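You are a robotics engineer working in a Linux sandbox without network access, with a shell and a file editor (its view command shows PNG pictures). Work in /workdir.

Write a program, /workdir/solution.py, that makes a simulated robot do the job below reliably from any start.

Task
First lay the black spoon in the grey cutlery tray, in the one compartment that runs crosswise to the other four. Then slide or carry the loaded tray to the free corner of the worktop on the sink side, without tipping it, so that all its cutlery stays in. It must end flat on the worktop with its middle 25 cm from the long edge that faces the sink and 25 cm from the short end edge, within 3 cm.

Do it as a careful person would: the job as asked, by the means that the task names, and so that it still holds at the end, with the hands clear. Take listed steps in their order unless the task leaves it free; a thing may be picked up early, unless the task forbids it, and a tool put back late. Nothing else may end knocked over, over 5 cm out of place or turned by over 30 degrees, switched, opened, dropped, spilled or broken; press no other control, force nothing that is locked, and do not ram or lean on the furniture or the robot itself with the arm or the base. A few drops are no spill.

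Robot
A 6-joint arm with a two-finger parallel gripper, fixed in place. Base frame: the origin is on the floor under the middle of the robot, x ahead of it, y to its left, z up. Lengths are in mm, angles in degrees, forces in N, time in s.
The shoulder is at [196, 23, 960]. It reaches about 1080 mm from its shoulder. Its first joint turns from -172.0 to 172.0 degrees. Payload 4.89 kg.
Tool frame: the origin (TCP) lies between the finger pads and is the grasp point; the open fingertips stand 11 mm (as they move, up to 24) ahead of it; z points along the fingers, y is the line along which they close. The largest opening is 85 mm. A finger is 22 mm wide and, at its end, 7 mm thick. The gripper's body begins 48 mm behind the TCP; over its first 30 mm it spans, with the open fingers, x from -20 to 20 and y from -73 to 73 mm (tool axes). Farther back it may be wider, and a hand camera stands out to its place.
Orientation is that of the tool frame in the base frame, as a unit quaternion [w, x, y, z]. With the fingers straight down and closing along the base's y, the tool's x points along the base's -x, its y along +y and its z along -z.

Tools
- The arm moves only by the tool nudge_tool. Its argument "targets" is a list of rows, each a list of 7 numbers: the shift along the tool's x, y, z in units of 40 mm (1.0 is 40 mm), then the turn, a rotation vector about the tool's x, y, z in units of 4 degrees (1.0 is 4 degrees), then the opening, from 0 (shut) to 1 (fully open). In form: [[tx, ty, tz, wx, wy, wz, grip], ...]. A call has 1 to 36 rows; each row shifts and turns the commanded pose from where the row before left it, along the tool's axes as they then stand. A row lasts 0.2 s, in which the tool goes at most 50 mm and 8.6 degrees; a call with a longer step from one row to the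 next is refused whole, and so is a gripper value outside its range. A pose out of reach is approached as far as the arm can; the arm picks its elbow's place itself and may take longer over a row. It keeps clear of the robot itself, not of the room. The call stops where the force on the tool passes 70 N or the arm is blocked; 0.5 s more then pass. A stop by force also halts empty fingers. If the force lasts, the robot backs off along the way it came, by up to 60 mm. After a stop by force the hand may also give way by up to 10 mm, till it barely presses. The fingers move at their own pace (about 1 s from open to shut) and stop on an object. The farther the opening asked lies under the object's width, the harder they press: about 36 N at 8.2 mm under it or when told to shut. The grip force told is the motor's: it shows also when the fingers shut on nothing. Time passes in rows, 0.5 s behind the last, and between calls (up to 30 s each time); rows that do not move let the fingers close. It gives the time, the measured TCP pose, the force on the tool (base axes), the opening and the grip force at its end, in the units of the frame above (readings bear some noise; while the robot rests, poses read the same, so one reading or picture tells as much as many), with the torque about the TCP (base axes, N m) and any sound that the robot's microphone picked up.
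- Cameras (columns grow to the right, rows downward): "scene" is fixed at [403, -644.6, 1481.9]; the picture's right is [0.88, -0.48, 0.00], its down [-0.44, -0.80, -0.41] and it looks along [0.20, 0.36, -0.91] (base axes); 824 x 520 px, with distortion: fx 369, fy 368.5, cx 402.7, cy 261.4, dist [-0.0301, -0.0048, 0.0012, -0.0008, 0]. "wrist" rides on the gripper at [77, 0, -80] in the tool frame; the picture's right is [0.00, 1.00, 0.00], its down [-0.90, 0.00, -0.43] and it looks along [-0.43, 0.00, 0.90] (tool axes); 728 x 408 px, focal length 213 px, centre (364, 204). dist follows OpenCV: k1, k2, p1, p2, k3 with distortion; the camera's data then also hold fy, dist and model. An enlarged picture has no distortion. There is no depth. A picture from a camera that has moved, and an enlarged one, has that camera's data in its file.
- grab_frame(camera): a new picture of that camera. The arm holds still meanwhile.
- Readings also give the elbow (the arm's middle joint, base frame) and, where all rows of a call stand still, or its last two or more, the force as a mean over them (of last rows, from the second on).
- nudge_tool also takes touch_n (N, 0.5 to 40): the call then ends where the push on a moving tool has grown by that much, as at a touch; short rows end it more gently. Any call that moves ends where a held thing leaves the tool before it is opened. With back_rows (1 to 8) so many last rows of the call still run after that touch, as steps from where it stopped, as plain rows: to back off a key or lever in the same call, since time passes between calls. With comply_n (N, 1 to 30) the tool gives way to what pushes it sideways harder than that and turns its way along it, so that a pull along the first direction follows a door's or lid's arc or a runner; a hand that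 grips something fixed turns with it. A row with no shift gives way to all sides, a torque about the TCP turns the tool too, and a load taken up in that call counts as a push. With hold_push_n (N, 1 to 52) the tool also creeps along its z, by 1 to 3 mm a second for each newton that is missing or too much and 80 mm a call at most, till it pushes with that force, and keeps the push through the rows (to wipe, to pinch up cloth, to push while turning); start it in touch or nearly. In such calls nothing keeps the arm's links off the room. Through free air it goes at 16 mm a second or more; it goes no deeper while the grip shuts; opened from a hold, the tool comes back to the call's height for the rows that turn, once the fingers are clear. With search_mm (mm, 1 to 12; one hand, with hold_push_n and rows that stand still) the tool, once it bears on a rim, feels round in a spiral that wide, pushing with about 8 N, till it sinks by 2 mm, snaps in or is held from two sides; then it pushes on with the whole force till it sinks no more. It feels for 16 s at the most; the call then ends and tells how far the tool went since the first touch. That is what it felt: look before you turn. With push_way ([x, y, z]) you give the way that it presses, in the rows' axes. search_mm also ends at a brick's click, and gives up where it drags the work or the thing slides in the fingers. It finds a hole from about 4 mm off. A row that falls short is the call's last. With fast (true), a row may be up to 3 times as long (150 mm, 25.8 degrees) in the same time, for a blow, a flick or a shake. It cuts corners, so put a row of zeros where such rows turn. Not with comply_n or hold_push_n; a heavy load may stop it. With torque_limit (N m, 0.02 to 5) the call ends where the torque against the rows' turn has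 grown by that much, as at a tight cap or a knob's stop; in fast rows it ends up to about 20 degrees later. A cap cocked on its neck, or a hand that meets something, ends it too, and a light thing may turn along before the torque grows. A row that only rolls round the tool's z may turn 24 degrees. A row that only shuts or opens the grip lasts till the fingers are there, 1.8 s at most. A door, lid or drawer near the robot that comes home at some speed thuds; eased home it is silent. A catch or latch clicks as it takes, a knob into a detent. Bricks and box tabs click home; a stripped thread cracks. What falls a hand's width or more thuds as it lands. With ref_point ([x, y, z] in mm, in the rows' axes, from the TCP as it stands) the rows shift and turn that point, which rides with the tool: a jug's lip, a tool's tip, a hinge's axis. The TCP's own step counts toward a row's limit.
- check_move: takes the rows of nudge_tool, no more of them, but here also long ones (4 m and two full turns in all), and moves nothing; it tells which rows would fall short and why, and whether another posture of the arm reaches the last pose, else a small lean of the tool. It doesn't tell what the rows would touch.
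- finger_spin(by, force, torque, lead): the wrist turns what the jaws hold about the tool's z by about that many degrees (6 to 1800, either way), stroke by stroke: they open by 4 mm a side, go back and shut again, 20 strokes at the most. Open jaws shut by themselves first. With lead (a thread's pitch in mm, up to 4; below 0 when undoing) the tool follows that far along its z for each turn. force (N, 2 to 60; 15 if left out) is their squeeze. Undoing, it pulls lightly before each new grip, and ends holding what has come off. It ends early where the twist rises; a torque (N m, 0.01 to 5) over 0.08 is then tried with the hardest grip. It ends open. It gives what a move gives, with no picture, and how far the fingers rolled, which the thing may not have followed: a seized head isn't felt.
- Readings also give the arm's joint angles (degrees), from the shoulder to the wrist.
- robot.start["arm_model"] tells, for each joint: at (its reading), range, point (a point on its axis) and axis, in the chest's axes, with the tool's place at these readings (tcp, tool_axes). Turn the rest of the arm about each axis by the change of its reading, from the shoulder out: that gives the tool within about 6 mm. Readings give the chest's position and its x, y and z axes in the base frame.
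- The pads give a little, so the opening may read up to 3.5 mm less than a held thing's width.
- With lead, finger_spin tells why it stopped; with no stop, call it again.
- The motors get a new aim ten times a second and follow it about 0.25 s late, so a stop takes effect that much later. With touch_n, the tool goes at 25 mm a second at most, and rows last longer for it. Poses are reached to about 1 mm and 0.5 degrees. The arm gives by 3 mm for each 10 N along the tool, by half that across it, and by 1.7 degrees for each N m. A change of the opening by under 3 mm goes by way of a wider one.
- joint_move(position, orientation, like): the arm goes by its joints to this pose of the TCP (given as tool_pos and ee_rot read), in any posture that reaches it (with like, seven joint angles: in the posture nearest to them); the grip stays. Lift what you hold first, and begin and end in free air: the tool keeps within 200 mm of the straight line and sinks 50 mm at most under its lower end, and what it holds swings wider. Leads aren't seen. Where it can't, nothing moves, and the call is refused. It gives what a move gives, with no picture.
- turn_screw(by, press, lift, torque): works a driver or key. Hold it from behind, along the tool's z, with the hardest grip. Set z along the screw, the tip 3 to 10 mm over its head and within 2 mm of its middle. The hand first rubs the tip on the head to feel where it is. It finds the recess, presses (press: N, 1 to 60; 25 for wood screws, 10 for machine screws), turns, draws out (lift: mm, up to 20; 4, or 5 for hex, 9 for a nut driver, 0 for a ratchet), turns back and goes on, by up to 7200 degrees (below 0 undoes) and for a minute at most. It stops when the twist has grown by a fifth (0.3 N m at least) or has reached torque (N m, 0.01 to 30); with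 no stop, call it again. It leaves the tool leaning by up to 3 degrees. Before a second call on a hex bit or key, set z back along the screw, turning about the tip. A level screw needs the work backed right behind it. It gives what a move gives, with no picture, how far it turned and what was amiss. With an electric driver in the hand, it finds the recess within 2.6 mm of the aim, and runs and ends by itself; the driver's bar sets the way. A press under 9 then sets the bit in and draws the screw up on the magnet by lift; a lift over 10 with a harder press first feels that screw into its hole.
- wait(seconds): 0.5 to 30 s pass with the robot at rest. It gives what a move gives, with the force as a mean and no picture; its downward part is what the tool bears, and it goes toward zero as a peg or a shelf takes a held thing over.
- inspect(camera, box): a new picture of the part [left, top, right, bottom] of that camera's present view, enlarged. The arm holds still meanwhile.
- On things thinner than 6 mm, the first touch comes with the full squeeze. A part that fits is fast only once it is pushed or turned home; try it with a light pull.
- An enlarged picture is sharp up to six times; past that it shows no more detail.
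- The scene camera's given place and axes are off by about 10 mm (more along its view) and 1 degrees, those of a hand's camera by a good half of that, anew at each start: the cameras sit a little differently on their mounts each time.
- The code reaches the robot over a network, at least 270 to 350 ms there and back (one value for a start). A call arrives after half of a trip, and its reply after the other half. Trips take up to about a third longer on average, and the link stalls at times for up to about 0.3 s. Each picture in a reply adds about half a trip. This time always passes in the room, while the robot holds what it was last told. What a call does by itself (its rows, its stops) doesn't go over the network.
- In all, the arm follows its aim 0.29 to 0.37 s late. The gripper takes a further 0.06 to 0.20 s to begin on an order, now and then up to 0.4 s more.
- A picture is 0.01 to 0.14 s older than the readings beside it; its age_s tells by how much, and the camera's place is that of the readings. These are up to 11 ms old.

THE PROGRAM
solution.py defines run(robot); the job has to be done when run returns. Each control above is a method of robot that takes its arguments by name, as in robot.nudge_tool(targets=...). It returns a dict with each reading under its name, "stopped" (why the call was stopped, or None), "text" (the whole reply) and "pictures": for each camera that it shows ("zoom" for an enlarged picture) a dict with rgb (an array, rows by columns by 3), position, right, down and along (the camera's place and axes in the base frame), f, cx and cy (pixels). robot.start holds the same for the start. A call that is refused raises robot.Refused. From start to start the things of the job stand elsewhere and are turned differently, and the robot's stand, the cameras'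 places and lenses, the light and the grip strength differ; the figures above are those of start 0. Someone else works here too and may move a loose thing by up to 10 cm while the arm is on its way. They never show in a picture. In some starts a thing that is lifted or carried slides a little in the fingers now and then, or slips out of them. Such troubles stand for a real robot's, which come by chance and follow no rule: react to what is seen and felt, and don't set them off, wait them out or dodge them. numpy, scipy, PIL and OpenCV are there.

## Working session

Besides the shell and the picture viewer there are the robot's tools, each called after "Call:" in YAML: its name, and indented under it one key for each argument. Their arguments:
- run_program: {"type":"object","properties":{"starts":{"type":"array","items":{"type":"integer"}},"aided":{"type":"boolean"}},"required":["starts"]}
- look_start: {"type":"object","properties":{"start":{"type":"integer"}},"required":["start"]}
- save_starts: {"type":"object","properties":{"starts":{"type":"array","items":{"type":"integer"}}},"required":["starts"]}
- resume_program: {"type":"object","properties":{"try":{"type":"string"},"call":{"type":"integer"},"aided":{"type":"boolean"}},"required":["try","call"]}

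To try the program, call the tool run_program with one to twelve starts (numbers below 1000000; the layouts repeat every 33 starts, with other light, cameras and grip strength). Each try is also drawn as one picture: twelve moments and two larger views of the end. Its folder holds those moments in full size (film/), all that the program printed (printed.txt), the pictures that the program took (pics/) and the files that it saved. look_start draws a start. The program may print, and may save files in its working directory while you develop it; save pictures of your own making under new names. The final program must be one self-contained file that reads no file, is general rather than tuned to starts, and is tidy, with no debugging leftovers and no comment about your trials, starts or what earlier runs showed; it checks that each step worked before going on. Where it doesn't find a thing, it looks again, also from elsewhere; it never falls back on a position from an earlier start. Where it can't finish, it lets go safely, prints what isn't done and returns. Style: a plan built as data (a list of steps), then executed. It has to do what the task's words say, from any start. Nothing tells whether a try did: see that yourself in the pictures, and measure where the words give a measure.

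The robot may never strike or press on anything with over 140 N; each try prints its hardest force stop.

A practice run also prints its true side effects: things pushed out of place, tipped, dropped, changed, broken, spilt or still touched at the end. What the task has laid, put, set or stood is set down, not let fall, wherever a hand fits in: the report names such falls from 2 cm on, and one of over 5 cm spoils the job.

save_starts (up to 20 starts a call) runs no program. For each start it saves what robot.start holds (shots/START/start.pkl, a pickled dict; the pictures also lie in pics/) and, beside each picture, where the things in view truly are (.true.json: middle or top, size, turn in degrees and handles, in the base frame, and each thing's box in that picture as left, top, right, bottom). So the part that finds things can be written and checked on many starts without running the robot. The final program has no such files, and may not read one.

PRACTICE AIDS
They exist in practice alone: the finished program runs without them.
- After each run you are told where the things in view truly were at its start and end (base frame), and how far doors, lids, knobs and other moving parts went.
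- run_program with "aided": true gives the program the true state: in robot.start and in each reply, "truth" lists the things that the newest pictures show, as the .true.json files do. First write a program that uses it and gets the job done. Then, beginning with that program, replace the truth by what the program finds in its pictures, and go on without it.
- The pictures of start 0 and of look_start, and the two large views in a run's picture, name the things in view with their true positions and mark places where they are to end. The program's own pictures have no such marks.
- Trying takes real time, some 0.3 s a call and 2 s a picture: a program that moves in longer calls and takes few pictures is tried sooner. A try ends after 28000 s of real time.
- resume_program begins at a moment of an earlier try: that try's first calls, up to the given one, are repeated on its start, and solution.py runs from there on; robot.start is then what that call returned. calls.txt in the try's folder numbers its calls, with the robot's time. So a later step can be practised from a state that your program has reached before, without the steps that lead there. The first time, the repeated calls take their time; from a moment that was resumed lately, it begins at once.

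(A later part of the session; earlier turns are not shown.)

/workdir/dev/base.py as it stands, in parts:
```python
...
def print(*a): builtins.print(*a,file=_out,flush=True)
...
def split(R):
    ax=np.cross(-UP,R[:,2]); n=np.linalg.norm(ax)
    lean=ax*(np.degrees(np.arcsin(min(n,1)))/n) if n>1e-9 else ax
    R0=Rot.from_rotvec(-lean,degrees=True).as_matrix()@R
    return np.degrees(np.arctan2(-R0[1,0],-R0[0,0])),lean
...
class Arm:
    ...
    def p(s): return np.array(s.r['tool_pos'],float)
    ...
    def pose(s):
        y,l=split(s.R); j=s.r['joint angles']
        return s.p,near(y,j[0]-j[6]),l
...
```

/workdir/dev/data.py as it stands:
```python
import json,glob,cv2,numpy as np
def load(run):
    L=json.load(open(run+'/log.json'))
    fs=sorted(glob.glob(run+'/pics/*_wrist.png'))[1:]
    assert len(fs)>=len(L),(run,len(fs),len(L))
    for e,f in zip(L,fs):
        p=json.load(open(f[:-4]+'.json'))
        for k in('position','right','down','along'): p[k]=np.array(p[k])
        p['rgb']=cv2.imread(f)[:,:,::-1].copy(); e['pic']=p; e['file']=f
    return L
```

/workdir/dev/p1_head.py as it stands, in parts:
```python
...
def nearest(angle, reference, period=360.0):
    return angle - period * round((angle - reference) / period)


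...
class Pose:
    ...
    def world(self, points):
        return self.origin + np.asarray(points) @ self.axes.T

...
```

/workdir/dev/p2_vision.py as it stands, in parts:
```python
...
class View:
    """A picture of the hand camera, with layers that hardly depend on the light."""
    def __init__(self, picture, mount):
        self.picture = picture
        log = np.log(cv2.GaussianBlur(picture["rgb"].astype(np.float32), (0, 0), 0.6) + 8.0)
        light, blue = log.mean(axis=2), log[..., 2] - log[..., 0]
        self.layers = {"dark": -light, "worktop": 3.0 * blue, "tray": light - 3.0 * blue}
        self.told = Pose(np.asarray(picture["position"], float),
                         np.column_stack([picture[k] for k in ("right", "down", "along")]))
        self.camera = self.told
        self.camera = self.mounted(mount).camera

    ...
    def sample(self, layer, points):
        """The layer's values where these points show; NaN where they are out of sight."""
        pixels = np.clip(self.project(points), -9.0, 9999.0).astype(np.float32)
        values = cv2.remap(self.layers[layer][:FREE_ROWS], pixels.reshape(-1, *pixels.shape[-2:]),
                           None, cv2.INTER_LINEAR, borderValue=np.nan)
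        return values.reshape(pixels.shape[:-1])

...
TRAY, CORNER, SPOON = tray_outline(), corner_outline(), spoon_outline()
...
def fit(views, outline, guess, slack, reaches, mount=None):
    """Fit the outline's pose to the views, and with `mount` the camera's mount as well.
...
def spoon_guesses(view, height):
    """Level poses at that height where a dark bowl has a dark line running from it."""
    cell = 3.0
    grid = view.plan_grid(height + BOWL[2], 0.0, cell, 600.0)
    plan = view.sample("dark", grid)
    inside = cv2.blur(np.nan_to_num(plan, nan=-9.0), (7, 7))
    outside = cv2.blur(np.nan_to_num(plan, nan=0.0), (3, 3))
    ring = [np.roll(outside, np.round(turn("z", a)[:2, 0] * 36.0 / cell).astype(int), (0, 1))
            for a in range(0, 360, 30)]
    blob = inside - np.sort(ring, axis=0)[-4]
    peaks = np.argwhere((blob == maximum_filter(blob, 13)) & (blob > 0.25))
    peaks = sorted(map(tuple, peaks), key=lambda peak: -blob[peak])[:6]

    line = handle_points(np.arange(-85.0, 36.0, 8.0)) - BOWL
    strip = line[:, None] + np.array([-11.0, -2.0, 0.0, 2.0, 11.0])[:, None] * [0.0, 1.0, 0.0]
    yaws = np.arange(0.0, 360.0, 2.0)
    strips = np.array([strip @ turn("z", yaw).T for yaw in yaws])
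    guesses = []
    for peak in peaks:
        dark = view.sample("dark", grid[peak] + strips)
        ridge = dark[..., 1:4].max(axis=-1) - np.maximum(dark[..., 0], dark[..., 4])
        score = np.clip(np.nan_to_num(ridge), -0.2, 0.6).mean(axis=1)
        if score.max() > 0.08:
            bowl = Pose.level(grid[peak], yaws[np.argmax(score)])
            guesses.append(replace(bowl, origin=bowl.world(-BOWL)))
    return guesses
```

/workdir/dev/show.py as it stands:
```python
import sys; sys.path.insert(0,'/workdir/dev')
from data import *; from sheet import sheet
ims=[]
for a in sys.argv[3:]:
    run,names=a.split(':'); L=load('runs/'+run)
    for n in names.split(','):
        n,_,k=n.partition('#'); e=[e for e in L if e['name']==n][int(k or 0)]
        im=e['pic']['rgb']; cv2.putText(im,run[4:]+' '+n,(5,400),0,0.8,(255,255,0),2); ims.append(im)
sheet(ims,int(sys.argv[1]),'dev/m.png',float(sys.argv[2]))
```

View /workdir/dev/m.png

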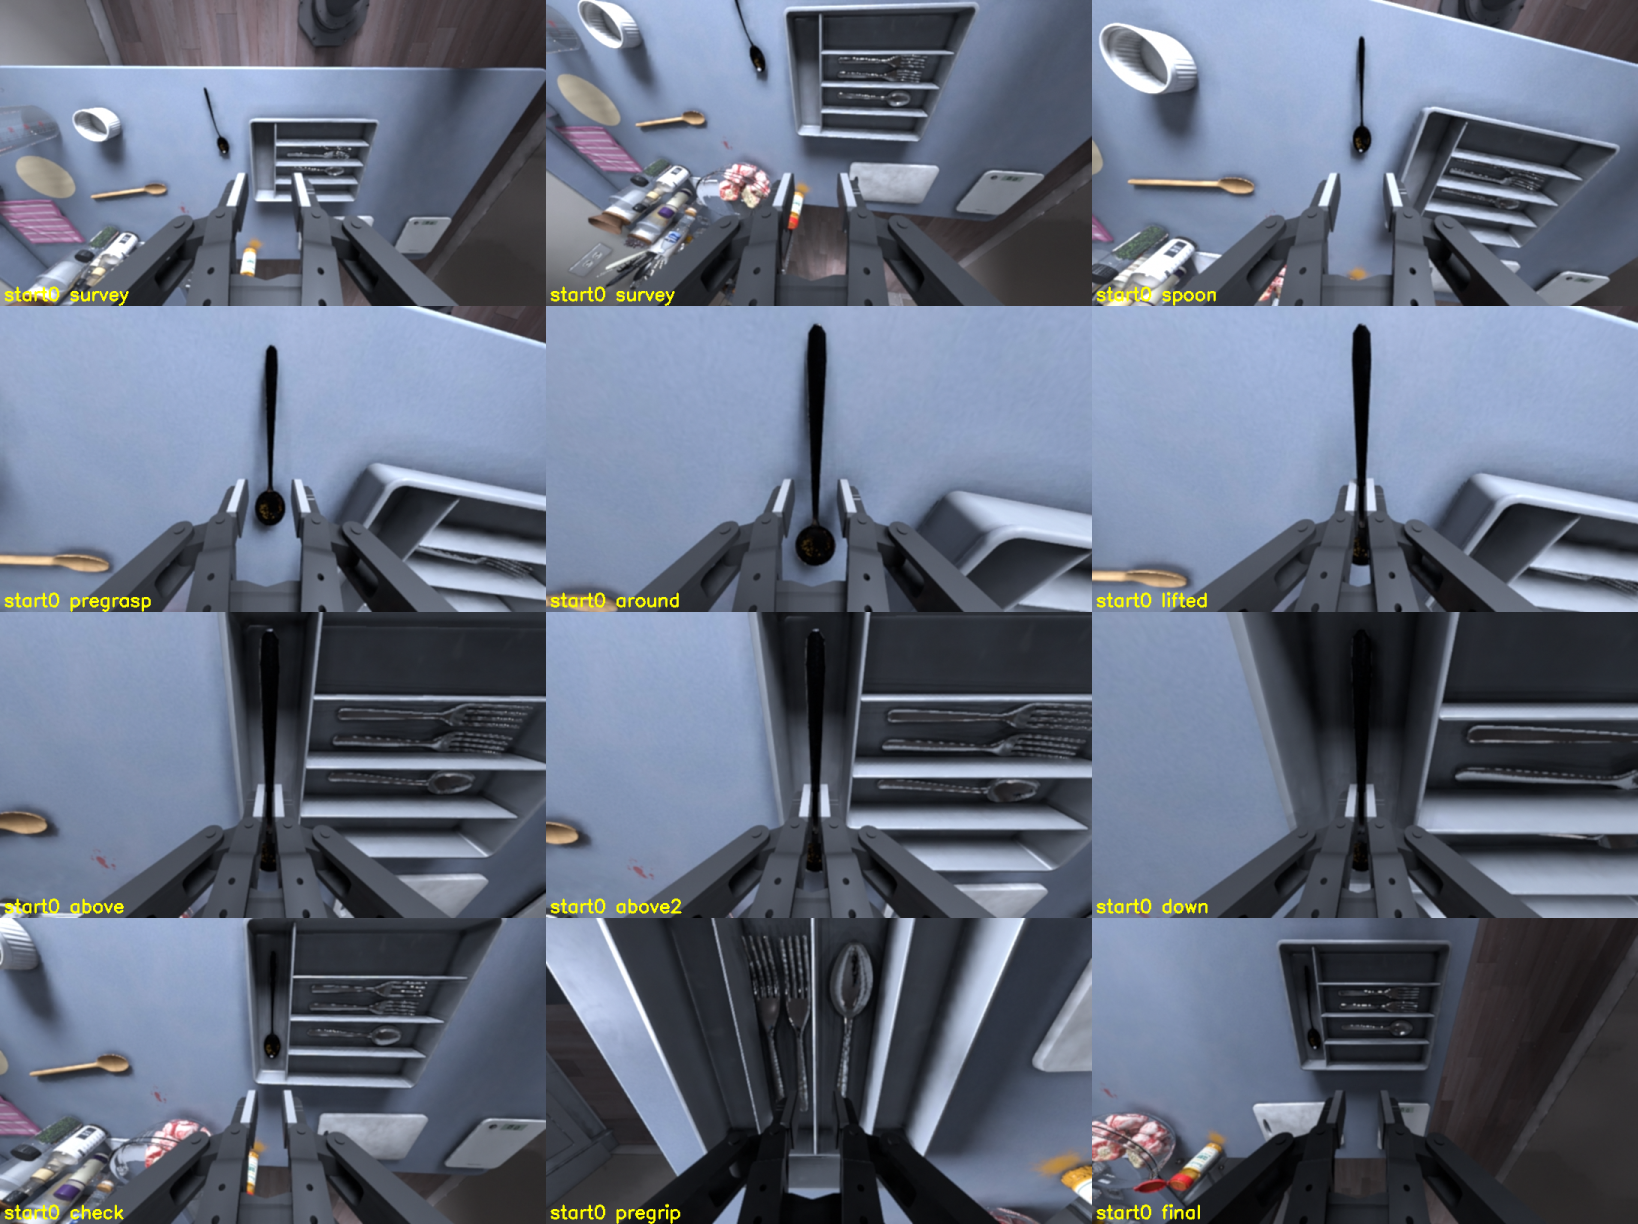

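```bash
cd /workdir; nproc; cat > dev/t_sp.py <<'E'
import sys,time; sys.path.insert(0,'dev')
exec(open('dev/p1_head.py').read()+open('dev/p2_vision.py').read())
from data import load
import glob,pickle
np.set_printoptions(precision=1,suppress=True,linewidth=170)
cal=pickle.load(open('dev/cal.pkl','rb'))
def err(p,t,per=360): return np.r_[p.origin-[*t['centre'][:2],t['foot_top_z'][0]],nearest(p.yaw-t['yaw'],0,per)]
for run in sys.argv[2:]:
    L=load(run); m,z=cal[run]; print(run,round(z,1))
    for e in L:
        if e['name'] not in sys.argv[1].split(','): continue
        v=View(e['pic'],m); t0=time.time(); t=e['truth']['black spoon']
        gs=spoon_guesses(v,z); fs=sorted([fit([v],SPOON,g,[15,15,0,8,0],(8,5,3)) for g in gs],key=lambda f:-f.match*(f.seen>=20))
        print('  %-8s'%e['name'],t['tilt'],t['foot_top_z'][0],'%.1fs'%(time.time()-t0),' | '.join('%s %d %.2f'%(err(f.pose,t),f.seen,f.match) for f in fs[:3]))
E
python dev/t_sp.py survey,spoon,check,lost,final runs/006_start0 runs/007_*
```

```text
2
runs/006_start0 912.4
  survey   0 914.0 0.5s [104.5 383.8  -1.6  88. ] 41 0.71 | [-3.   0.6 -1.6 -1.7] 41 0.63 | [ 80.4 370.1  -1.6 -97.1] 41 0.46
  survey   0 914.0 0.4s [243.2 372.4  -1.6  83.9] 41 0.76 | [ 241.9  278.2   -1.6 -106.9] 41 0.71 | [ 1.4 -0.8 -1.6 -1.8] 30 0.70
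  spoon    0 914.0 0.3s [-1.1  1.1 -1.6 -0.1] 41 0.56 | [ 87.3 168.4  -1.6 170.4] 22 0.32 | [  -3.    -3.5   -1.6 -171.1] 41 0.29
  check    0 918.0 0.5s [-0.4  1.  -5.6  0.5] 41 0.85 | [130.2 140.1  -5.6 -92.5] 41 0.73 | [ 148.4 -480.    -5.6  105.1] 41 0.51
  final    0 918.0 0.4s [ 1.7  0.  -5.6 -0.2] 41 0.85 | [-35.2 301.7  -5.6  -0.7] 41 0.68 | [ 35.9 301.9  -5.6  -1.2] 41 0.61
runs/007_start1 917.7
  survey   0 914.0 0.4s [-1.9  1.8  3.7  0.2] 41 0.98 | [ 47.2 270.2   3.7 135.2] 41 0.78 | [ 45.9 366.5   3.7 138.8] 41 0.71
  survey   0 914.0 0.5s [-1.5  2.4  3.7 -0.2] 41 0.98 | [ 50.  322.4   3.7 135.4] 41 0.61 | [116.8 377.2   3.7 141.7] 41 0.59
  spoon    0 914.0 0.4s [-1.4  2.   3.7 -0.1] 41 0.98 | [116.  244.5   3.7 -48.4] 31 0.42 | [   2.5   -1.6    3.7 -178.5] 41 0.41
  lost     0 914.0 0.5s [-2.   0.5  3.7  0.2] 38 0.95 | [ 68.  189.4   3.7 -78.1] 41 0.63 | [-50.4 156.    3.7 -75. ] 41 0.49
  spoon    0 914.0 0.5s [-2.2 -0.2  3.7  0.4] 41 0.98 | [135.9 217.5   3.7 107.7] 41 0.61 | [136.1 192.7   3.7 107.2] 41 0.59
  lost     0 914.0 0.4s [ 66.4 207.4   3.7 -74.8] 41 0.63 | [-21.7   5.    3.7   0.8] 35 0.63 | [ 66.2 305.3   3.7 109.2] 36 0.42
  spoon    0 914.0 0.5s [-2.3  0.   3.7  0.6] 41 0.98 | [136.1 197.4   3.7 107.8] 41 0.61 | [-52.8 160.7   3.7 -71.9] 41 0.54
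  lost     0 914.0 0.5s [-3.   0.3  3.7  0.9] 33 0.94 | [ 63.7 195.7   3.7 112.1] 41 0.51 | [  42.3   89.7    3.7 -163.3] 34 0.47
  spoon    0 914.0 0.5s [-2.3  0.2  3.7  0.7] 41 0.95 | [136.7 213.9   3.7 106.9] 41 0.54 | [-52.9 162.5   3.7 -71.8] 41 0.54
  lost     0 914.0 0.5s [-3.6  0.3  3.7  0.8] 32 0.94 | [ 63.4 195.2   3.7 112.4] 41 0.51 | [ 67.8 287.5   3.7 -78.1] 41 0.44
  final    0 914.0 0.4s [220.2 590.2   3.7 -78.2] 41 0.73 | [220.  694.6   3.7 109.6] 41 0.66 | [-37.  693.6   3.7 104.9] 41 0.61
runs/007_start10 913.5
  survey   0 914.0 0.4s [ 3.1  3.3 -0.5  0.8] 30 0.90 | [   5.6  356.4   -0.5 -103.4] 41 0.78 | [  7.3 253.5  -0.5  65.7] 41 0.66
  survey   0 914.0 0.3s [ 3.9  2.4 -0.5  0.9] 41 0.85 | [ 145.5  349.5   -0.5 -103. ] 41 0.76 | [146.8 236.2  -0.5  65.2] 41 0.63
  spoon    0 914.0 0.4s [ 2.6  0.6 -0.5 -0.2] 41 0.83 | [-112.7  219.5   -0.5   74.1] 41 0.49 | [ 386.4 -509.8   -0.5  -47.2] 38 0.47
  check    0 918.0 0.3s [ 2.5 -1.3 -4.5  0.1] 41 0.88 | [119.2 250.   -4.5 -84. ] 41 0.71 | [ 54.3 147.7  -4.5 -84.8] 41 0.51
  final    0 918.0 0.4s [ 3.  -0.3 -4.5 -0.7] 41 0.90 | [ 7.2  0.4 -4.5 -1.3] 41 0.78 | [119.5 230.6  -4.5 -85.7] 41 0.76
runs/007_start15 910.7
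  survey   0 914.0 0.3s [ 13.1 330.   -3.3 115.7] 41 0.73 | [-47.6 225.7  -3.3 -75.6] 41 0.63 | [-50.6 337.2  -3.3 113.8] 41 0.56
  survey   0 914.0 0.4s [ 3.  -2.8 -3.3  0.6] 41 0.98 | [154.1 330.2  -3.3 112. ] 41 0.71 | [156.1 226.3  -3.3 -78.3] 41 0.68
  spoon    0 914.0 0.3s [-0.8 -1.3 -3.3  0.7] 41 1.00 | [ 83.6 252.9  -3.3 109.7] 41 0.66 | [ 84.9 233.5  -3.3 -76.2] 41 0.59
  lost     0 914.0 0.3s [ 96.3 224.8  -3.3 108.6] 28 0.57 | [-23.2 209.1  -3.3 -74.9] 40 0.53 | [   2.8   -0.1   -3.3 -178. ] 32 0.50
  spoon    0 914.0 0.3s [-0.9 -0.2 -3.3  0.7] 41 1.00 | [ 93.1 231.3  -3.3 -76.2] 41 0.68 | [ 93.  249.8  -3.3 113.8] 41 0.59
  check    0 918.0 0.4s [ 0.2 -1.4 -7.3  0.5] 41 1.00 | [128.8 137.5  -7.3 -92.9] 41 0.68 | [ 62.2 144.9  -7.3  94.2] 41 0.54
  final    0 918.0 0.4s [ 2.5 -2.  -7.3  0.4] 41 0.98 | [134.2 123.6  -7.3 -92.6] 41 0.71 | [132.8 225.4  -7.3  92.5] 41 0.71
runs/007_start17 911.1
  survey   0 914.0 0.1s [-125.6  502.4   -2.9  -93.2] 41 0.63
  survey   0 914.0 0.4s [ 0.8  1.2 -2.9  1. ] 41 0.93 | [ 83.  395.3  -2.9  80.6] 41 0.78 | [ 81.1 499.2  -2.9 -91.7] 41 0.71
  spoon    0 914.0 0.4s [ 1.6 -2.1 -2.9  0.4] 41 0.93 | [  3.3  -0.4  -2.9 179.1] 41 0.41 | [-93.5 219.   -2.9 175.3] 30 0.27
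  check    174 909.0 0.5s [ 1.3 -1.3  2.1 -1.6] 41 0.98 | [119.8 140.1   2.1  86.9] 41 0.63 | [ 50.6 147.7   2.1  90.1] 41 0.51
  final    174 909.0 0.5s [-70.9  78.5   2.1  90.2] 41 0.68 | [  23.9   56.2    2.1 -176.6] 41 0.63 | [-136.8  244.2    2.1  -87.4] 41 0.61
runs/007_start19 913.3
  survey   0 914.0 0.1s [-85.7 475.2  -0.7 116.6] 41 0.51
  survey   0 914.0 0.4s [-3.6  0.8 -0.7 -0.4] 41 0.93 | [185.1 397.   -0.7 -75.9] 41 0.78 | [187.2 506.1  -0.7 114.9] 41 0.78
  spoon    0 914.0 0.3s [-3.1 -0.7 -0.7 -0.4] 41 0.93 | [  -2.1   -1.7   -0.7 -175.4] 41 0.34 | [ 75.7 233.6  -0.7  19.8] 41 0.34
  check    0 918.0 0.4s [-0.6 -1.2 -4.7  0.2] 41 1.00 | [132.5 134.8  -4.7 -93.9] 41 0.68 | [ 62.2 218.7  -4.7  91.9] 41 0.63
  final    0 918.0 0.4s [-2.  -0.6 -4.7 -0.7] 41 0.98 | [132.6 228.6  -4.7  92.9] 41 0.76 | [132.3 125.4  -4.7 -93.7] 41 0.76
runs/007_start2 901.6
  survey   0 914.0 0.4s [ -2.2  -4.3 -12.4  -1. ] 39 0.77 | [  5.2 433.6 -12.4  33.9] 41 0.68 | [-251.1  435.2  -12.4   23.9] 41 0.61
  survey   0 914.0 0.4s [  0.8  -5.5 -12.4  -1.3] 41 0.68 | [ 12.1 427.1 -12.4  29.8] 41 0.61 | [   9.2   11.8  -12.4 -177.6] 41 0.46
  spoon    0 914.0 0.4s [ -0.4  -3.9 -12.4  -0.2] 41 0.71 | [ 512.4 -363.   -12.4   85.7] 36 0.42 | [   4.3    5.6  -12.4 -177.2] 41 0.41
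  check    0 918.0 0.4s [ -1.4  -0.9 -16.4  -0.3] 41 0.93 | [-122.7  245.9  -16.4   86.4] 41 0.66 | [-48.8 222.2 -16.4  83.7] 41 0.49
  final    0 918.0 0.4s [ -1.4  -2.3 -16.4  -0.8] 41 0.88 | [-126.6  226.8  -16.4   89.9] 41 0.61 | [-31.4 300.4 -16.4  -1.8] 41 0.59
runs/007_start22 916.7
  survey   0 914.0 0.4s [ 0.9 -2.   2.7 -0.7] 41 0.93 | [ 16.7 503.3   2.7 171.3] 41 0.73 | [ 16.5 603.9   2.7   0.4] 41 0.59
  survey   0 914.0 0.4s [ 1.1 -1.6  2.7 -1. ] 41 0.83 | [152.4 599.9   2.7   2.2] 41 0.63 | [153.5 495.8   2.7 166.8] 41 0.63
  spoon    0 914.0 0.5s [ 1.  -0.1  2.7  0.2] 41 0.68 | [531.9  44.8   2.7  72.9] 40 0.55 | [508.  -44.8   2.7  30. ] 40 0.50
  lost     0 914.0 0.5s [-0.3 -0.4  2.7  0.4] 41 0.90 | [ -2.4  13.9   2.7 179.3] 40 0.45 | [112.5 -30.8   2.7 164.8] 34 0.26
  spoon    0 914.0 0.4s [ 1.4 -0.3  2.7  0.6] 41 0.71 | [519.6 -37.5   2.7  26.5] 39 0.67 | [533.3  49.8   2.7  62. ] 40 0.62
  lost     0 914.0 0.4s [ 1.  -1.   2.7  0.5] 37 0.89 | [460.1  93.9   2.7  70.6] 41 0.63 | [ -3.4  14.5   2.7 179. ] 38 0.50
  spoon    0 914.0 0.4s [-0.9 -0.8  2.7  0.1] 41 0.66 | [516.1 -27.7   2.7  21.2] 38 0.66 | [447.6  80.5   2.7  -0.6] 41 0.63
  check    0 918.0 0.4s [ 2.   0.2 -1.3 -0.3] 41 0.78 | [121.5 233.7  -1.3 -88.7] 41 0.63 | [ 53.3 144.1  -1.3 -85.4] 41 0.54
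  final    0 918.0 0.4s [ 2.3 -1.3 -1.3 -0.3] 41 0.93 | [-136.2  230.5   -1.3  -90.7] 41 0.63 | [  26.7   43.8   -1.3 -176.7] 41 0.56
runs/007_start3 913.1
  survey   0 914.0 0.4s [-1.9  0.1 -0.9 -0.6] 41 0.98 | [127.6 416.9  -0.9  44.5] 41 0.71 | [  60.8  307.1   -0.9 -141.1] 41 0.71
  survey   0 914.0 0.4s [113.4 229.3  -0.9 -47.7] 41 0.61 | [  62.6  310.4   -0.9 -140.1] 41 0.56 | [117.  491.6  -0.9 -47.5] 40 0.53
  spoon    0 914.0 0.4s [-0.8 -0.9 -0.9 -0.1] 41 0.93 | [  6.1   6.   -0.9 178.5] 41 0.54 | [ 276.9 -229.6   -0.9   57.3] 41 0.44
  check    0 918.0 0.3s [-0.6 -0.1 -4.9 -0.6] 41 0.98 | [  3.5  -0.   -4.9 179.4] 41 0.59 | [ 11.2 234.9  -4.9  85.5] 41 0.49
  final    0 918.0 0.4s [-1.  -0.1 -4.9 -0.6] 41 0.98 | [131.9 229.4  -4.9  93. ] 41 0.66 | [-52.7  90.5  -4.9 -89.1] 41 0.63
runs/007_start4 912.3
  survey   0 914.0 0.4s [-35.9 425.3  -1.7 -86.9] 41 0.71 | [-39.2 520.2  -1.7 105. ] 41 0.63 | [-103.9  540.2   -1.7  102.5] 41 0.61
  survey   0 914.0 0.5s [-0.8 -0.7 -1.7 -0.6] 41 0.88 | [ 139.4 -255.4   -1.7  100.5] 41 0.66 | [   1.9   -1.2   -1.7 -176.7] 41 0.54
  spoon    0 914.0 0.3s [-2.  -1.6 -1.7  0.2] 41 0.90 | [ 130.1 -235.6   -1.7  -71.8] 41 0.41 | [   5.3   -1.1   -1.7 -178.1] 41 0.39
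  check    0 918.0 0.5s [-1.4 -0.  -5.7  0. ] 41 0.98 | [126.5 242.5  -5.7  93.1] 41 0.59 | [  1.1  -0.5  -5.7 179.2] 41 0.54
  final    0 918.0 0.3s [-0.6 -1.9 -5.7  0.1] 41 0.98 | [ 34.5 299.8  -5.7  -2.4] 41 0.63 | [-31.3 299.8  -5.7  -2.8] 41 0.63
runs/007_start7 914.8
  survey   0 914.0 0.4s [-1.3  0.3  0.8 -1.8] 41 0.80 | [-25.7 458.7   0.8 -14.7] 41 0.71 | [-184.3  375.3    0.8   76. ] 41 0.59
  survey   0 914.0 0.3s [423.8   3.1   0.8  55.7] 41 0.68 | [388.6 843.3   0.8 171.7] 28 0.50 | [ 230.  -185.6    0.8   81.9] 41 0.44
  spoon    0 914.0 0.4s [-1.8 -0.8  0.8 -0.9] 41 0.93 | [-15.1 115.8   0.8 -13.8] 41 0.49 | [   2.2    0.8    0.8 -179.2] 41 0.44
  check    0 918.0 0.4s [-0.4 -0.7 -3.2 -0.2] 41 1.00 | [128.3 221.9  -3.2  92. ] 41 0.66 | [ -4.2  80.7  -3.2 -90.5] 41 0.61
  final    0 918.0 0.3s [-0.1 -1.6 -3.2 -0.5] 41 0.98 | [-124.8  228.1   -3.2   88.4] 41 0.59 | [-29.5 299.2  -3.2  -2.8] 41 0.59
```

```bash
cd /workdir; python - <<'E'
import re
s=open('dev/p2_vision.py').read()
s=s.replace('''        log = np.log(cv2.GaussianBlur(picture["rgb"].astype(np.float32), (0, 0), 0.6) + 8.0)
        light, blue = log.mean(axis=2), log[..., 2] - log[..., 0]
        self.layers = {"dark": -light, "worktop": 3.0 * blue, "tray": light - 3.0 * blue}
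''','''        rgb = cv2.GaussianBlur(picture["rgb"].astype(np.float32), (0, 0), 0.6) + 8.0
        grey, log = rgb.mean(axis=2), np.log(rgb)
        light, blue = log.mean(axis=2), log[..., 2] - log[..., 0]
        self.layers = {"light": light, "dark": -grey / cv2.GaussianBlur(grey, (0, 0), 12.0),
                       "worktop": 3.0 * blue, "tray": light - 3.0 * blue}
''')
s=s.replace('plan = view.sample("dark", grid)','plan = -view.sample("light", grid)').replace('dark = view.sample("dark", grid[peak] + strips)','dark = -view.sample("light", grid[peak] + strips)')
s+='''

def spoon_contrast(view, pose):
    """How much darker than its surroundings the spoon would be there, along most of its outline."""
    depth = np.minimum(np.abs(SPOON.points[:, 1:2]) + 4.0 * (SPOON.points[:, :1] > 46.0), 5.0)
    inside, outside = (view.sample("light", pose.world(SPOON.points + SPOON.normals * out)[None])[0]
                       for out in (-depth, 6.0))
    steps = (outside - inside)[np.isfinite(outside - inside)]
    return np.percentile(steps, 20) if len(steps) else 0.0
'''
open('dev/p2_vision.py','w').write(s)
E
cat > dev/t_sp.py <<'E'
import sys,time; sys.path.insert(0,'dev')
exec(open('dev/p1_head.py').read()+open('dev/p2_vision.py').read())
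from data import load
import glob,pickle
np.set_printoptions(precision=1,suppress=True,linewidth=170)
cal=pickle.load(open('dev/cal.pkl','rb'))
def err(p,t,per=360): return np.r_[p.origin-[*t['centre'][:2],t['foot_top_z'][0]],nearest(p.yaw-t['yaw'],0,per)]
for run in sys.argv[2:]:
    L=load(run); m,z=cal[run]; print(run,round(z,1))
    for e in L:
        if e['name'] not in sys.argv[1].split(','): continue
        v=View(e['pic'],m); t0=time.time(); t=e['truth']['black spoon']
        gs=spoon_guesses(v,z); fs=[fit([v],SPOON,g,[15,15,0,8,0],(8,5,3)) for g in gs]
        fs=[(f,spoon_contrast(v,f.pose),err(f.pose,t)) for f in fs]
        tr=[x for x in fs if np.hypot(*x[2][:2])<10 and abs(x[2][3])<5]; fa=[x for x in fs if not(np.hypot(*x[2][:2])<10 and abs(x[2][3])<5)]
        fa.sort(key=lambda x:-x[1])
        print('  %-8s'%e['name'],'T',' '.join('%d %.2f c%.2f'%(f.seen,f.match,c) for f,c,e in tr[:1]).ljust(16),' F ',' | '.join('%d %.2f c%.2f'%(f.seen,f.match,c) for f,c,e in fa[:2]))
E
python dev/t_sp.py survey,spoon,check,final runs/006_start0 runs/007_*
```

```text
runs/006_start0 912.4
  survey   T 41 0.95 c0.53     F  41 0.54 c0.09 | 41 0.41 c0.00
  survey   T 29 0.90 c0.71     F  41 0.54 c0.14 | 41 0.44 c0.08
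  spoon    T 41 0.88 c1.26     F  23 0.30 c0.19 | 41 0.46 c0.07
  check    T 41 0.95 c1.15     F  41 0.49 c0.17 | 41 0.34 c0.09
  final    T 41 0.95 c0.88     F  41 0.54 c0.15 | 41 0.34 c0.05
runs/007_start1 917.7
  survey   T 41 0.98 c1.17     F  41 0.59 c0.15 | 41 0.63 c0.13
  survey   T 41 0.98 c1.27     F  41 0.56 c0.14 | 41 0.51 c0.11
  spoon    T 41 0.98 c1.56     F  37 0.27 c0.12 | 41 0.46 c0.10
  spoon    T 41 0.95 c1.37     F  41 0.46 c0.08 | 41 0.41 c0.08
  spoon    T 41 0.98 c1.51     F  41 0.49 c0.07 | 36 0.31 c0.07
  spoon    T 41 0.95 c1.38     F  41 0.41 c0.07 | 41 0.44 c0.06
  final    T                   F  41 0.76 c0.27 | 41 0.73 c0.20
runs/007_start10 913.5
  survey   T 30 0.97 c0.75     F  41 0.71 c0.14 | 41 0.68 c0.13
  survey   T 41 0.95 c0.90     F  41 0.59 c0.25 | 41 0.51 c0.22
  spoon    T 41 0.95 c1.57     F  41 0.37 c0.11 | 41 0.37 c0.03
  check    T 41 1.00 c1.19     F  41 0.44 c0.16 | 41 0.49 c0.11
  final    T 41 0.88 c1.03     F  41 0.68 c0.26 | 41 0.73 c0.23
runs/007_start15 910.7
  survey   T                   F  41 0.63 c0.17 | 41 0.71 c0.15
  survey   T 41 1.00 c1.56     F  41 0.71 c0.22 | 41 0.71 c0.20
  spoon    T 41 0.95 c1.73     F  41 0.56 c0.11 | 41 0.34 c0.05
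  spoon    T 41 0.93 c1.71     F  41 0.51 c0.05 | 41 0.41 c0.04
  check    T 41 1.00 c1.01     F  41 0.59 c0.22 | 41 0.34 c-0.00
  final    T 41 0.95 c0.94     F  41 0.71 c0.23 | 41 0.73 c0.23
runs/007_start17 911.1
  survey   T                   F  41 0.56 c0.09
  survey   T 41 1.00 c0.87     F  41 0.54 c0.15 | 41 0.56 c0.14
  spoon    T 41 0.98 c1.70     F  34 0.18 c0.16 | 41 0.41 c0.05
  check    T 41 0.98 c1.28     F  41 0.51 c0.15 | 41 0.44 c0.14
  final    T                   F  41 0.59 c0.27 | 41 0.46 c0.11
runs/007_start19 913.3
  survey   T                   F  41 0.29 c0.08
  survey   T 41 0.98 c1.07     F  41 0.49 c0.20 | 41 0.68 c0.18
  spoon    T 41 0.98 c1.43     F  41 0.27 c0.11 | 41 0.44 c0.08
  check    T 41 1.00 c1.05     F  41 0.41 c0.16 | 41 0.51 c0.12
  final    T 41 0.95 c0.83     F  41 0.63 c0.16 | 41 0.56 c0.09
runs/007_start2 901.6
  survey   T 40 0.95 c0.57     F  41 0.56 c0.03 | 41 0.41 c0.02
  survey   T 41 0.93 c0.59     F  41 0.44 c0.09 | 41 0.34 c-0.01
  spoon    T 41 0.90 c1.49     F  41 0.39 c0.05 | 41 0.29 c-0.04
  check    T 41 0.95 c0.87     F  41 0.34 c0.09 | 41 0.44 c0.02
  final    T 41 0.95 c0.82     F  41 0.61 c0.19 | 41 0.51 c0.03
runs/007_start22 916.7
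  survey   T 41 0.95 c0.76     F  41 0.76 c0.17 | 41 0.61 c0.03
  survey   T 41 0.95 c1.19     F  41 0.54 c0.19 | 41 0.39 c0.07
  spoon    T 41 0.95 c1.72     F  40 0.55 c0.08 | 41 0.51 c0.04
  spoon    T 41 0.93 c1.85     F  40 0.55 c0.10 | 41 0.39 c0.03
  spoon    T 41 0.93 c1.67     F  40 0.38 c0.05 | 41 0.59 c-0.01
  check    T 41 0.98 c1.23     F  41 0.49 c0.09 | 41 0.17 c0.04
  final    T 41 0.95 c1.20     F  41 0.61 c0.16 | 41 0.49 c0.08
runs/007_start3 913.1
  survey   T 41 0.95 c1.41     F  41 0.68 c0.06 | 41 0.63 c0.05
  survey   T 23 0.91 c1.30     F  40 0.57 c0.15 | 41 0.59 c0.13
  spoon    T 41 0.93 c1.37     F  41 0.37 c0.08 | 41 0.46 c0.03
  check    T 41 0.95 c0.89     F  41 0.46 c0.01 | 41 0.59 c-0.03
  final    T 41 0.98 c0.60     F  41 0.63 c0.22 | 41 0.63 c0.11
runs/007_start4 912.3
  survey   T                   F  41 0.56 c0.16 | 41 0.63 c0.10
  survey   T 41 0.98 c1.21     F  41 0.51 c0.14 | 41 0.41 c0.02
  spoon    T 41 0.98 c1.88     F  41 0.46 c0.04 | 41 0.29 c-0.00
  check    T 41 0.95 c0.96     F  41 0.49 c-0.05 | 41 0.37 c-0.14
  final    T 41 0.88 c1.28     F  41 0.32 c0.13 | 41 0.54 c0.09
runs/007_start7 914.8
  survey   T 41 0.98 c0.98     F  41 0.61 c0.29 | 41 0.59 c0.08
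  survey   T                   F  28 0.39 c0.07 | 41 0.29 c0.03
  spoon    T 41 0.98 c1.75     F  40 0.45 c0.14 | 41 0.54 c0.14
  check    T 41 0.98 c1.10     F  41 0.32 c0.13 | 41 0.56 c0.02
  final    T 41 0.93 c1.05     F  41 0.56 c0.26 | 41 0.41 c0.09
```

```bash
cd /workdir; python dev/t_vis.py runs/007_start15 runs/007_start2 runs/007_start1 runs/007_start4; cp dev/cal.pkl /tmp/cal_part.pkl;  python dev/show.py 3 0.75 007_start15:survey#0,survey#1,cal#0,cal#1,cal#2,cal#3 007_start2:survey#0,survey#1,cal#0,cal#1,cal#2,cal#3
```

```text
runs/007_start15
  search [-96.3  -5.6   0.    0. ] fit [-94.   -8.    5.9  -0.1] 37 0.32 4.7
  search [ 0.5 25.1  0.   0. ] fit [-3.3 24.   7.3 -0.3] 48 0.77 4.7
  cal [-0.8 24.6 -3.3  0.9] [ 8.1 -7.4  8.3 -0.6  0.3 -1.2] 229 0.64 0.5
  cal [-0.7 24.3  2.  -0.4] [ 6.9 -5.6  3.2 -0.7  0.   0.1] 156 0.62 0.4
  corner [-32.  -14.5  -3.3] [-32.3  -2.6  -3.3] 1.07 17 0.29
runs/007_start2
  search [-12.5   6.5   0.    0. ] fit [-12.9   0.6   4.1  -0.2] 50 1.0 4.8
  search [192.9  29.5   0.  180. ] fit [195.9  28.4  10.2 179.1] 57 0.3 4.9
  cal [ -0.9  -1.3 -12.4   0. ] [-2.5  0.6 19.5 -0.4  0.1 -0. ] 227 0.9 0.7
  cal [-1.5 -1.4  5.9  0.1] [-2.6  7.4  2.4 -0.5  0.1 -0.1] 156 0.95 0.4
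  corner [ -0.7  -1.5 -12.4] [ -0.3  -4.9 -12.4] -0.05 19 1.0
runs/007_start1
  search [2.1 9.9 0.  0. ] fit [0.5 3.6 6.  0.5] 31 1.0 4.8
  search [6.3 5.7 0.  0. ] fit [-0.1  1.5  3.7  0.6] 31 0.97 5.0
  cal [-0.3 -0.3  3.7 -0.1] [-0.8  1.   0.   0.4 -0.4  0.4] 214 0.98 0.6
  cal [-0.3 -0.5  4.1 -0.1] [-1.2  0.7 -0.3  0.4 -0.4  0.5] 141 0.98 0.4
  corner [-1.5 -0.9  3.7] [-0.3 -2.4  3.7] 0.06 17 1.0
runs/007_start4
  search [-65.1   9.5   0.    0. ] fit [-67.5   7.   -5.2  -0.5] 31 0.65 4.8
  search [7.6 7.7 0.  0. ] fit [ 3.4  6.5 -6.8 -0.2] 43 1.0 4.9
  cal [-1.  -0.7 -1.7  0.1] [-8.2  0.3 -3.5  0.2  0.2 -0.2] 236 0.92 0.5
  cal [-1.8 -1.1 -1.5  0.3] [-8.6 -0.8 -4.4  0.   0.3 -0.4] 163 0.98 0.4
  corner [-25.3  -9.4  -1.7] [-25.3  -2.4  -1.7] -0.21 17 0.29
```

View /workdir/dev/m.png

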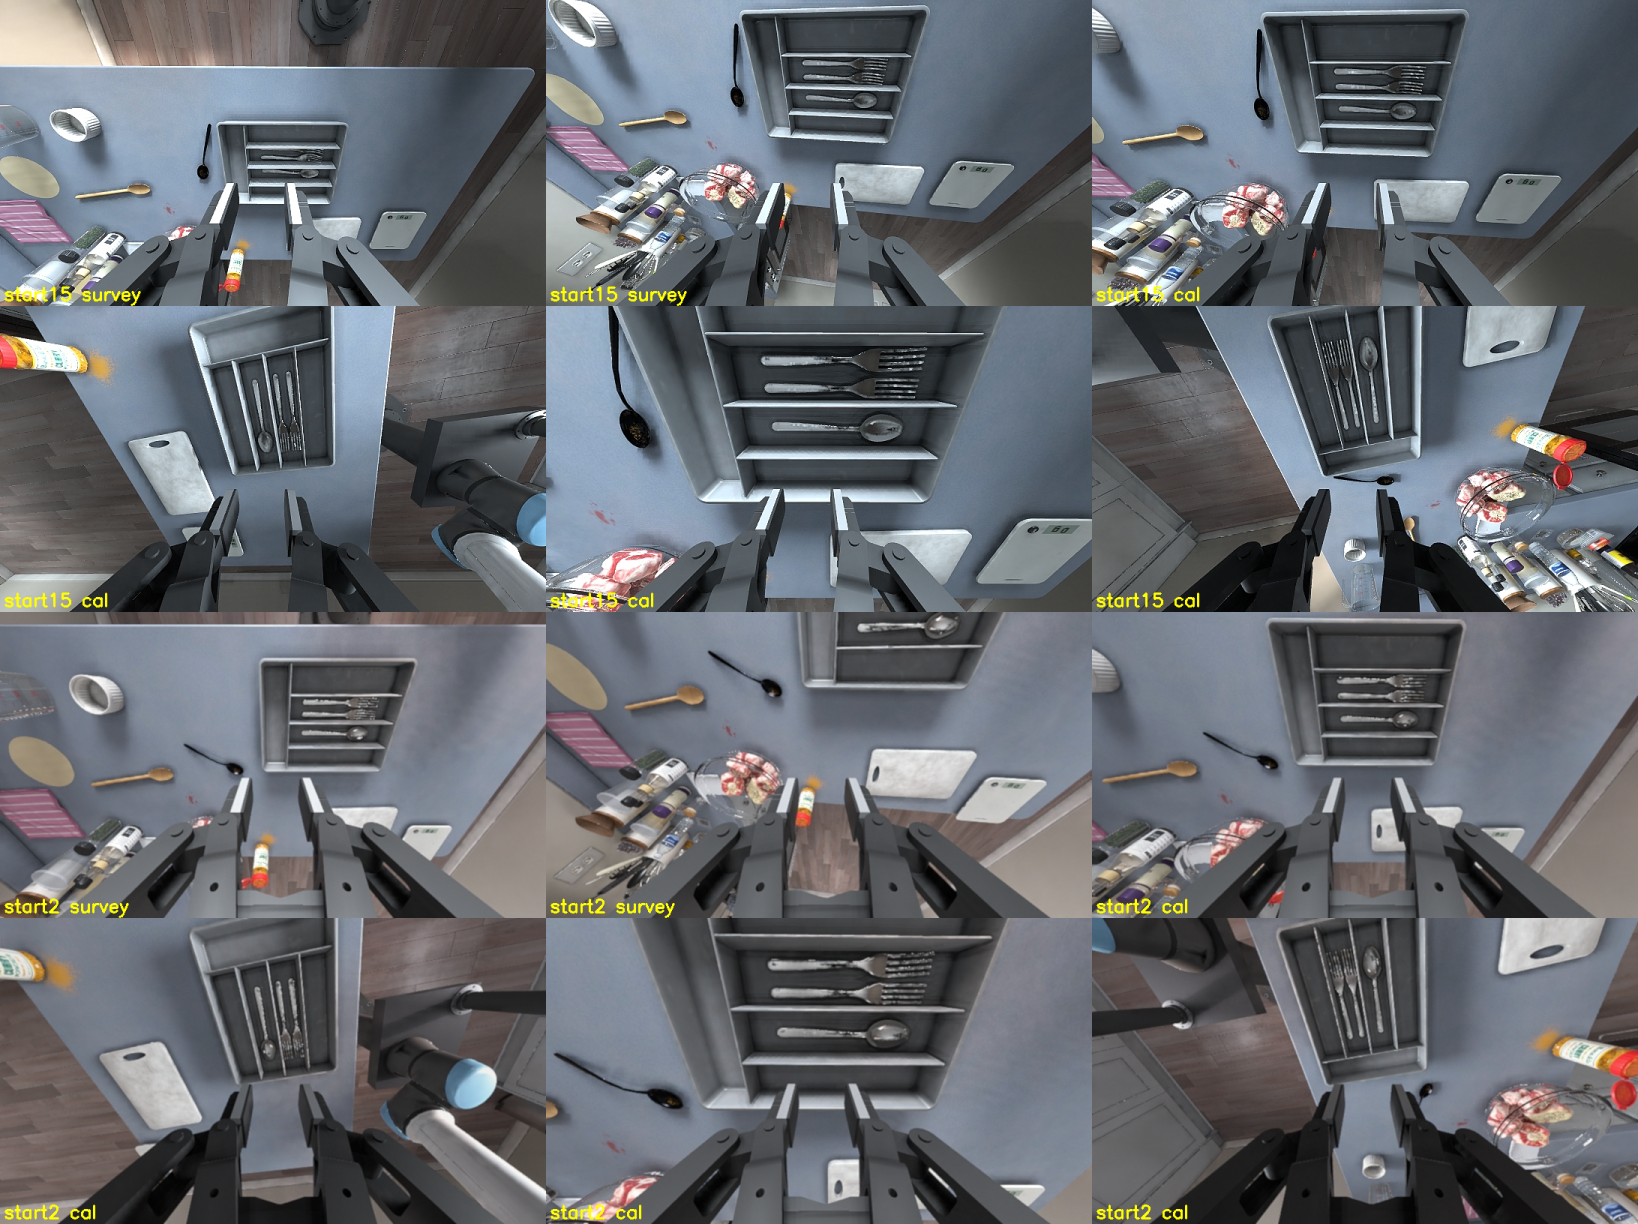

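```bash
cd /workdir; grep -h "^touch" runs/007_*/trace.txt | tr '\n' ' '; echo; for r in runs/007_start{2,4,10,17,22}; do grep -B1 "shot slid" $r/trace.txt | grep move | cut -c1-130; done; grep -h "held thing" runs/007_*/trace.txt | cut -c1-330 | head -3; grep -h "changed" runs/007_*/trace.txt | cut -c1-330 | head -2; python - <<'E'
import json,glob
for i in range(33):
    T={}
    for f in glob.glob(f'shots/{i}/**/*.true.json',recursive=True):
        j=json.load(open(f)); j=j if isinstance(j,list) else j.get('things',j)
        for t in j: T[t['name']]=t
    w=T['peninsula worktop']['top']; e=w[0]-415; n=w[1]+770
    s=T.get('black spoon'); t=T.get('cutlery tray')
    print(i,e,n,'tray',t['centre'][:2],'spoon',s and s['centre'][:2],s and s['yaw'], 'ram',T.get('ramekin',{}).get('centre'))
E
```

```text
touch 937.2 touch 986.8 touch 985.7 touch 986.9 touch 938.3 touch 937.2 touch 937.2 touch 944.6 touch 943.2 touch 937.2 touch 943.4 touch 942.7 touch 942.5 touch 940.2 touch 942.6 touch 941.3 
move [ 550. -245.  969.] -90 [0. 0. 0.] err [ 0.2 -0.3 -0.1] 0.2 t 91.5 F [0.3, 0.6, -0.8] w 3.6 ['mean force: [-0.65, 1.02, 0.4]'
move [550. 160. 969.] -90 [0. 0. 0.] err [1.  0.5 0.1] 0.3 t 99.1 F [0.3, -2.4, 1.9] w 3.6 ['mean force: [-0.19, -1.86, 3.22]']
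move [ 650. -248.  969.] -90 [0. 0. 0.] err [ 0.2 -0.2 -0.1] 0.4 t 85.7 F [0.4, -0.8, 0.0] w 3.8 ['mean force: [0.7, -0.1, 0.03]']
move [650. 109. 969.] -90 [0. 0. 0.] err [0.6 1.1 0.4] 0.5 t 92.3 F [0.8, -0.6, -3.7] w 3.8 ['mean force: [0.09, 0.48, -3.2]']
move [ 550. -368.  970.] -90 [0. 0. 0.] err [0.5 0.1 0.1] 0.2 t 92.0 F [1.5, -0.4, 0.7] w 3.6 ['mean force: [1.43, 0.26, 0.27]']
move [550.  59. 970.] -90 [0. 0. 0.] err [-1.6 -0.8 -0.3] 0.4 t 99.8 F [-0.1, -1.4, -0.2] w 3.6 ['mean force: [-0.34, -1.07, 0.43]
move [ 650. -253.  969.] -90 [0. 0. 0.] err [-0.3  0.9 -0.3] 0.4 t 89.4 F [-0.2, -0.9, 0.1] w 3.9 ['mean force: [0.9, 0.08, 0.11]'
move [650. 109. 969.] -90 [0. 0. 0.] err [ 0.1 -1.1  0.7] 0.4 t 97.2 F [-0.7, -1.2, -2.4] w 3.9 ['mean force: [-0.18, -0.45, -0.57
move [ 600. -265.  968.] -90 [0. 0. 0.] err [-1.5  1.5  0.2] 0.4 t 134.7 F [1.2, 0.7, 0.3] w 3.3 ['mean force: [0.93, 0.33, 0.16]'
move [600. 113. 969.] -90 [0. 0. 0.] err [-0.7 -0.2 -0.1] 0.2 t 141.9 F [0.5, -0.4, -3.3] w 3.3 ['mean force: [0.07, -0.38, -2.42]
move [ 589. -391. 1030.] 0 [-0. -0. -0.] err [-0.5  0.6  0.1] 0.3 t 59.7 F [-0.1, -0.4, 0.3] w 0.0 ['mean force: [0.23, 0.96, -0.12]', 'stopped in row 10: the held thing left the tool; the commanded pose is now the measured on']
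move [ 547. -558.  926.] -63 [-0. -0.  0.] err [-0.9  2.9 11.2] 0.0 t 47.9 F [-0.5, 0.9, 0.8] w 34.1 ['stopped in row 17: the force on the tool changed by as much as was asked; the commanded po']
move [ 514. -455.  926.] -15 [ 0.  0. -0.] err [ 0.4 -0.3 60.8] 0.1 t 70.8 F [-0.1, -0.5, 1.9] w 33.9 ['stopped in row 5: the force on the tool changed by as much as was asked; the commanded pos']
0 400.0 350.0 tray [672.0, -284.0] spoon [549.0, -566.0] 11.0 ram None
1 350.0 400.0 tray [589.0, -252.0] spoon [599.0, -540.0] -46.0 ram None
2 300.0 400.0 tray [518.0, -255.0] spoon [636.0, -588.0] 62.0 ram None
3 400.0 300.0 tray [579.0, -377.0] spoon [507.0, -703.0] 48.0 ram NoneTraceback (most recent call last):
  File "<stdin>", line 7, in <module>
KeyError: 'peninsula worktop'
```

```bash
cd /workdir; python - <<'E'
import json,glob,pickle
out=[]
for i in range(33):
    T={}
    for f in glob.glob(f'shots/{i}/**/*.true.json',recursive=True):
        j=json.load(open(f)); j=j if isinstance(j,list) else j.get('things',j)
        for t in j: T[t['name']]=t
    w=T.get('peninsula worktop',{}).get('top'); e=w and w[0]-415; n=w and w[1]+770
    s=T.get('black spoon'); t=T.get('cutlery tray')
    print(i,e,n,'tray',t and t['centre'][:2],'spoon',s and s['centre'][:2],s and s['yaw'])
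    out.append((e,n,t and t['centre'][:2],s and s['centre'][:2],s and s['yaw']))
pickle.dump(out,open('dev/layouts.pkl','wb'))
E
```

```text
0 400.0 350.0 tray [672.0, -284.0] spoon [549.0, -566.0] 11.0
1 350.0 400.0 tray [589.0, -252.0] spoon [599.0, -540.0] -46.0
2 300.0 400.0 tray [518.0, -255.0] spoon [636.0, -588.0] 62.0
3 400.0 300.0 tray [579.0, -377.0] spoon [507.0, -703.0] 48.0
4 None None tray [663.0, -257.0] spoon [686.0, -694.0] -6.0
5 350.0 350.0 tray [579.0, -273.0] spoon [408.0, -690.0] 98.0
6 350.0 400.0 tray [664.0, -224.0] spoon [514.0, -595.0] 174.0
7 300.0 350.0 tray [440.0, -474.0] spoon [495.0, -768.0] 14.0
8 350.0 350.0 tray [557.0, -264.0] spoon [540.0, -731.0] 53.0
9 300.0 400.0 tray [564.0, -200.0] spoon [546.0, -526.0] -162.0
10 300.0 300.0 tray [669.0, -377.0] spoon [649.0, -640.0] -160.0
11 350.0 300.0 tray [613.0, -393.0] spoon [405.0, -763.0] -92.0
12 300.0 350.0 tray [654.0, -222.0] spoon [547.0, -641.0] -49.0
13 350.0 400.0 tray [619.0, -324.0] spoon [480.0, -624.0] 157.0
14 300.0 300.0 tray [654.0, -287.0] spoon [519.0, -617.0] -71.0
15 None None tray [679.0, -366.0] spoon [649.0, -608.0] -16.0
16 350.0 350.0 tray [483.0, -296.0] spoon [421.0, -605.0] -151.0
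17 400.0 350.0 tray [726.0, -262.0] spoon [767.0, -664.0] -173.0
18 300.0 350.0 tray [588.0, -226.0] spoon [437.0, -604.0] 42.0
19 400.0 300.0 tray [767.0, -314.0] spoon [702.0, -730.0] -21.0
20 300.0 400.0 tray [621.0, -182.0] spoon [500.0, -514.0] -17.0
21 350.0 350.0 tray [721.0, -303.0] spoon [419.0, -646.0] 101.0
22 350.0 350.0 tray [667.0, -278.0] spoon [639.0, -781.0] 95.0
23 350.0 350.0 tray [613.0, -274.0] spoon [578.0, -600.0] 119.0
24 350.0 350.0 tray [585.0, -243.0] spoon [530.0, -527.0] -45.0
25 300.0 350.0 tray [619.0, -331.0] spoon [533.0, -667.0] 163.0
26 350.0 400.0 tray [667.0, -197.0] spoon [433.0, -447.0] -106.0
27 400.0 350.0 tray [751.0, -232.0] spoon [689.0, -602.0] 174.0
28 350.0 400.0 tray [554.0, -309.0] spoon [588.0, -622.0] 133.0
29 350.0 400.0 tray [551.0, -300.0] spoon [542.0, -666.0] 145.0
30 400.0 350.0 tray [639.0, -234.0] spoon [569.0, -622.0] 123.0
31 350.0 300.0 tray [657.0, -349.0] spoon [413.0, -568.0] -61.0
32 400.0 350.0 tray [717.0, -298.0] spoon [537.0, -718.0] 66.0
```

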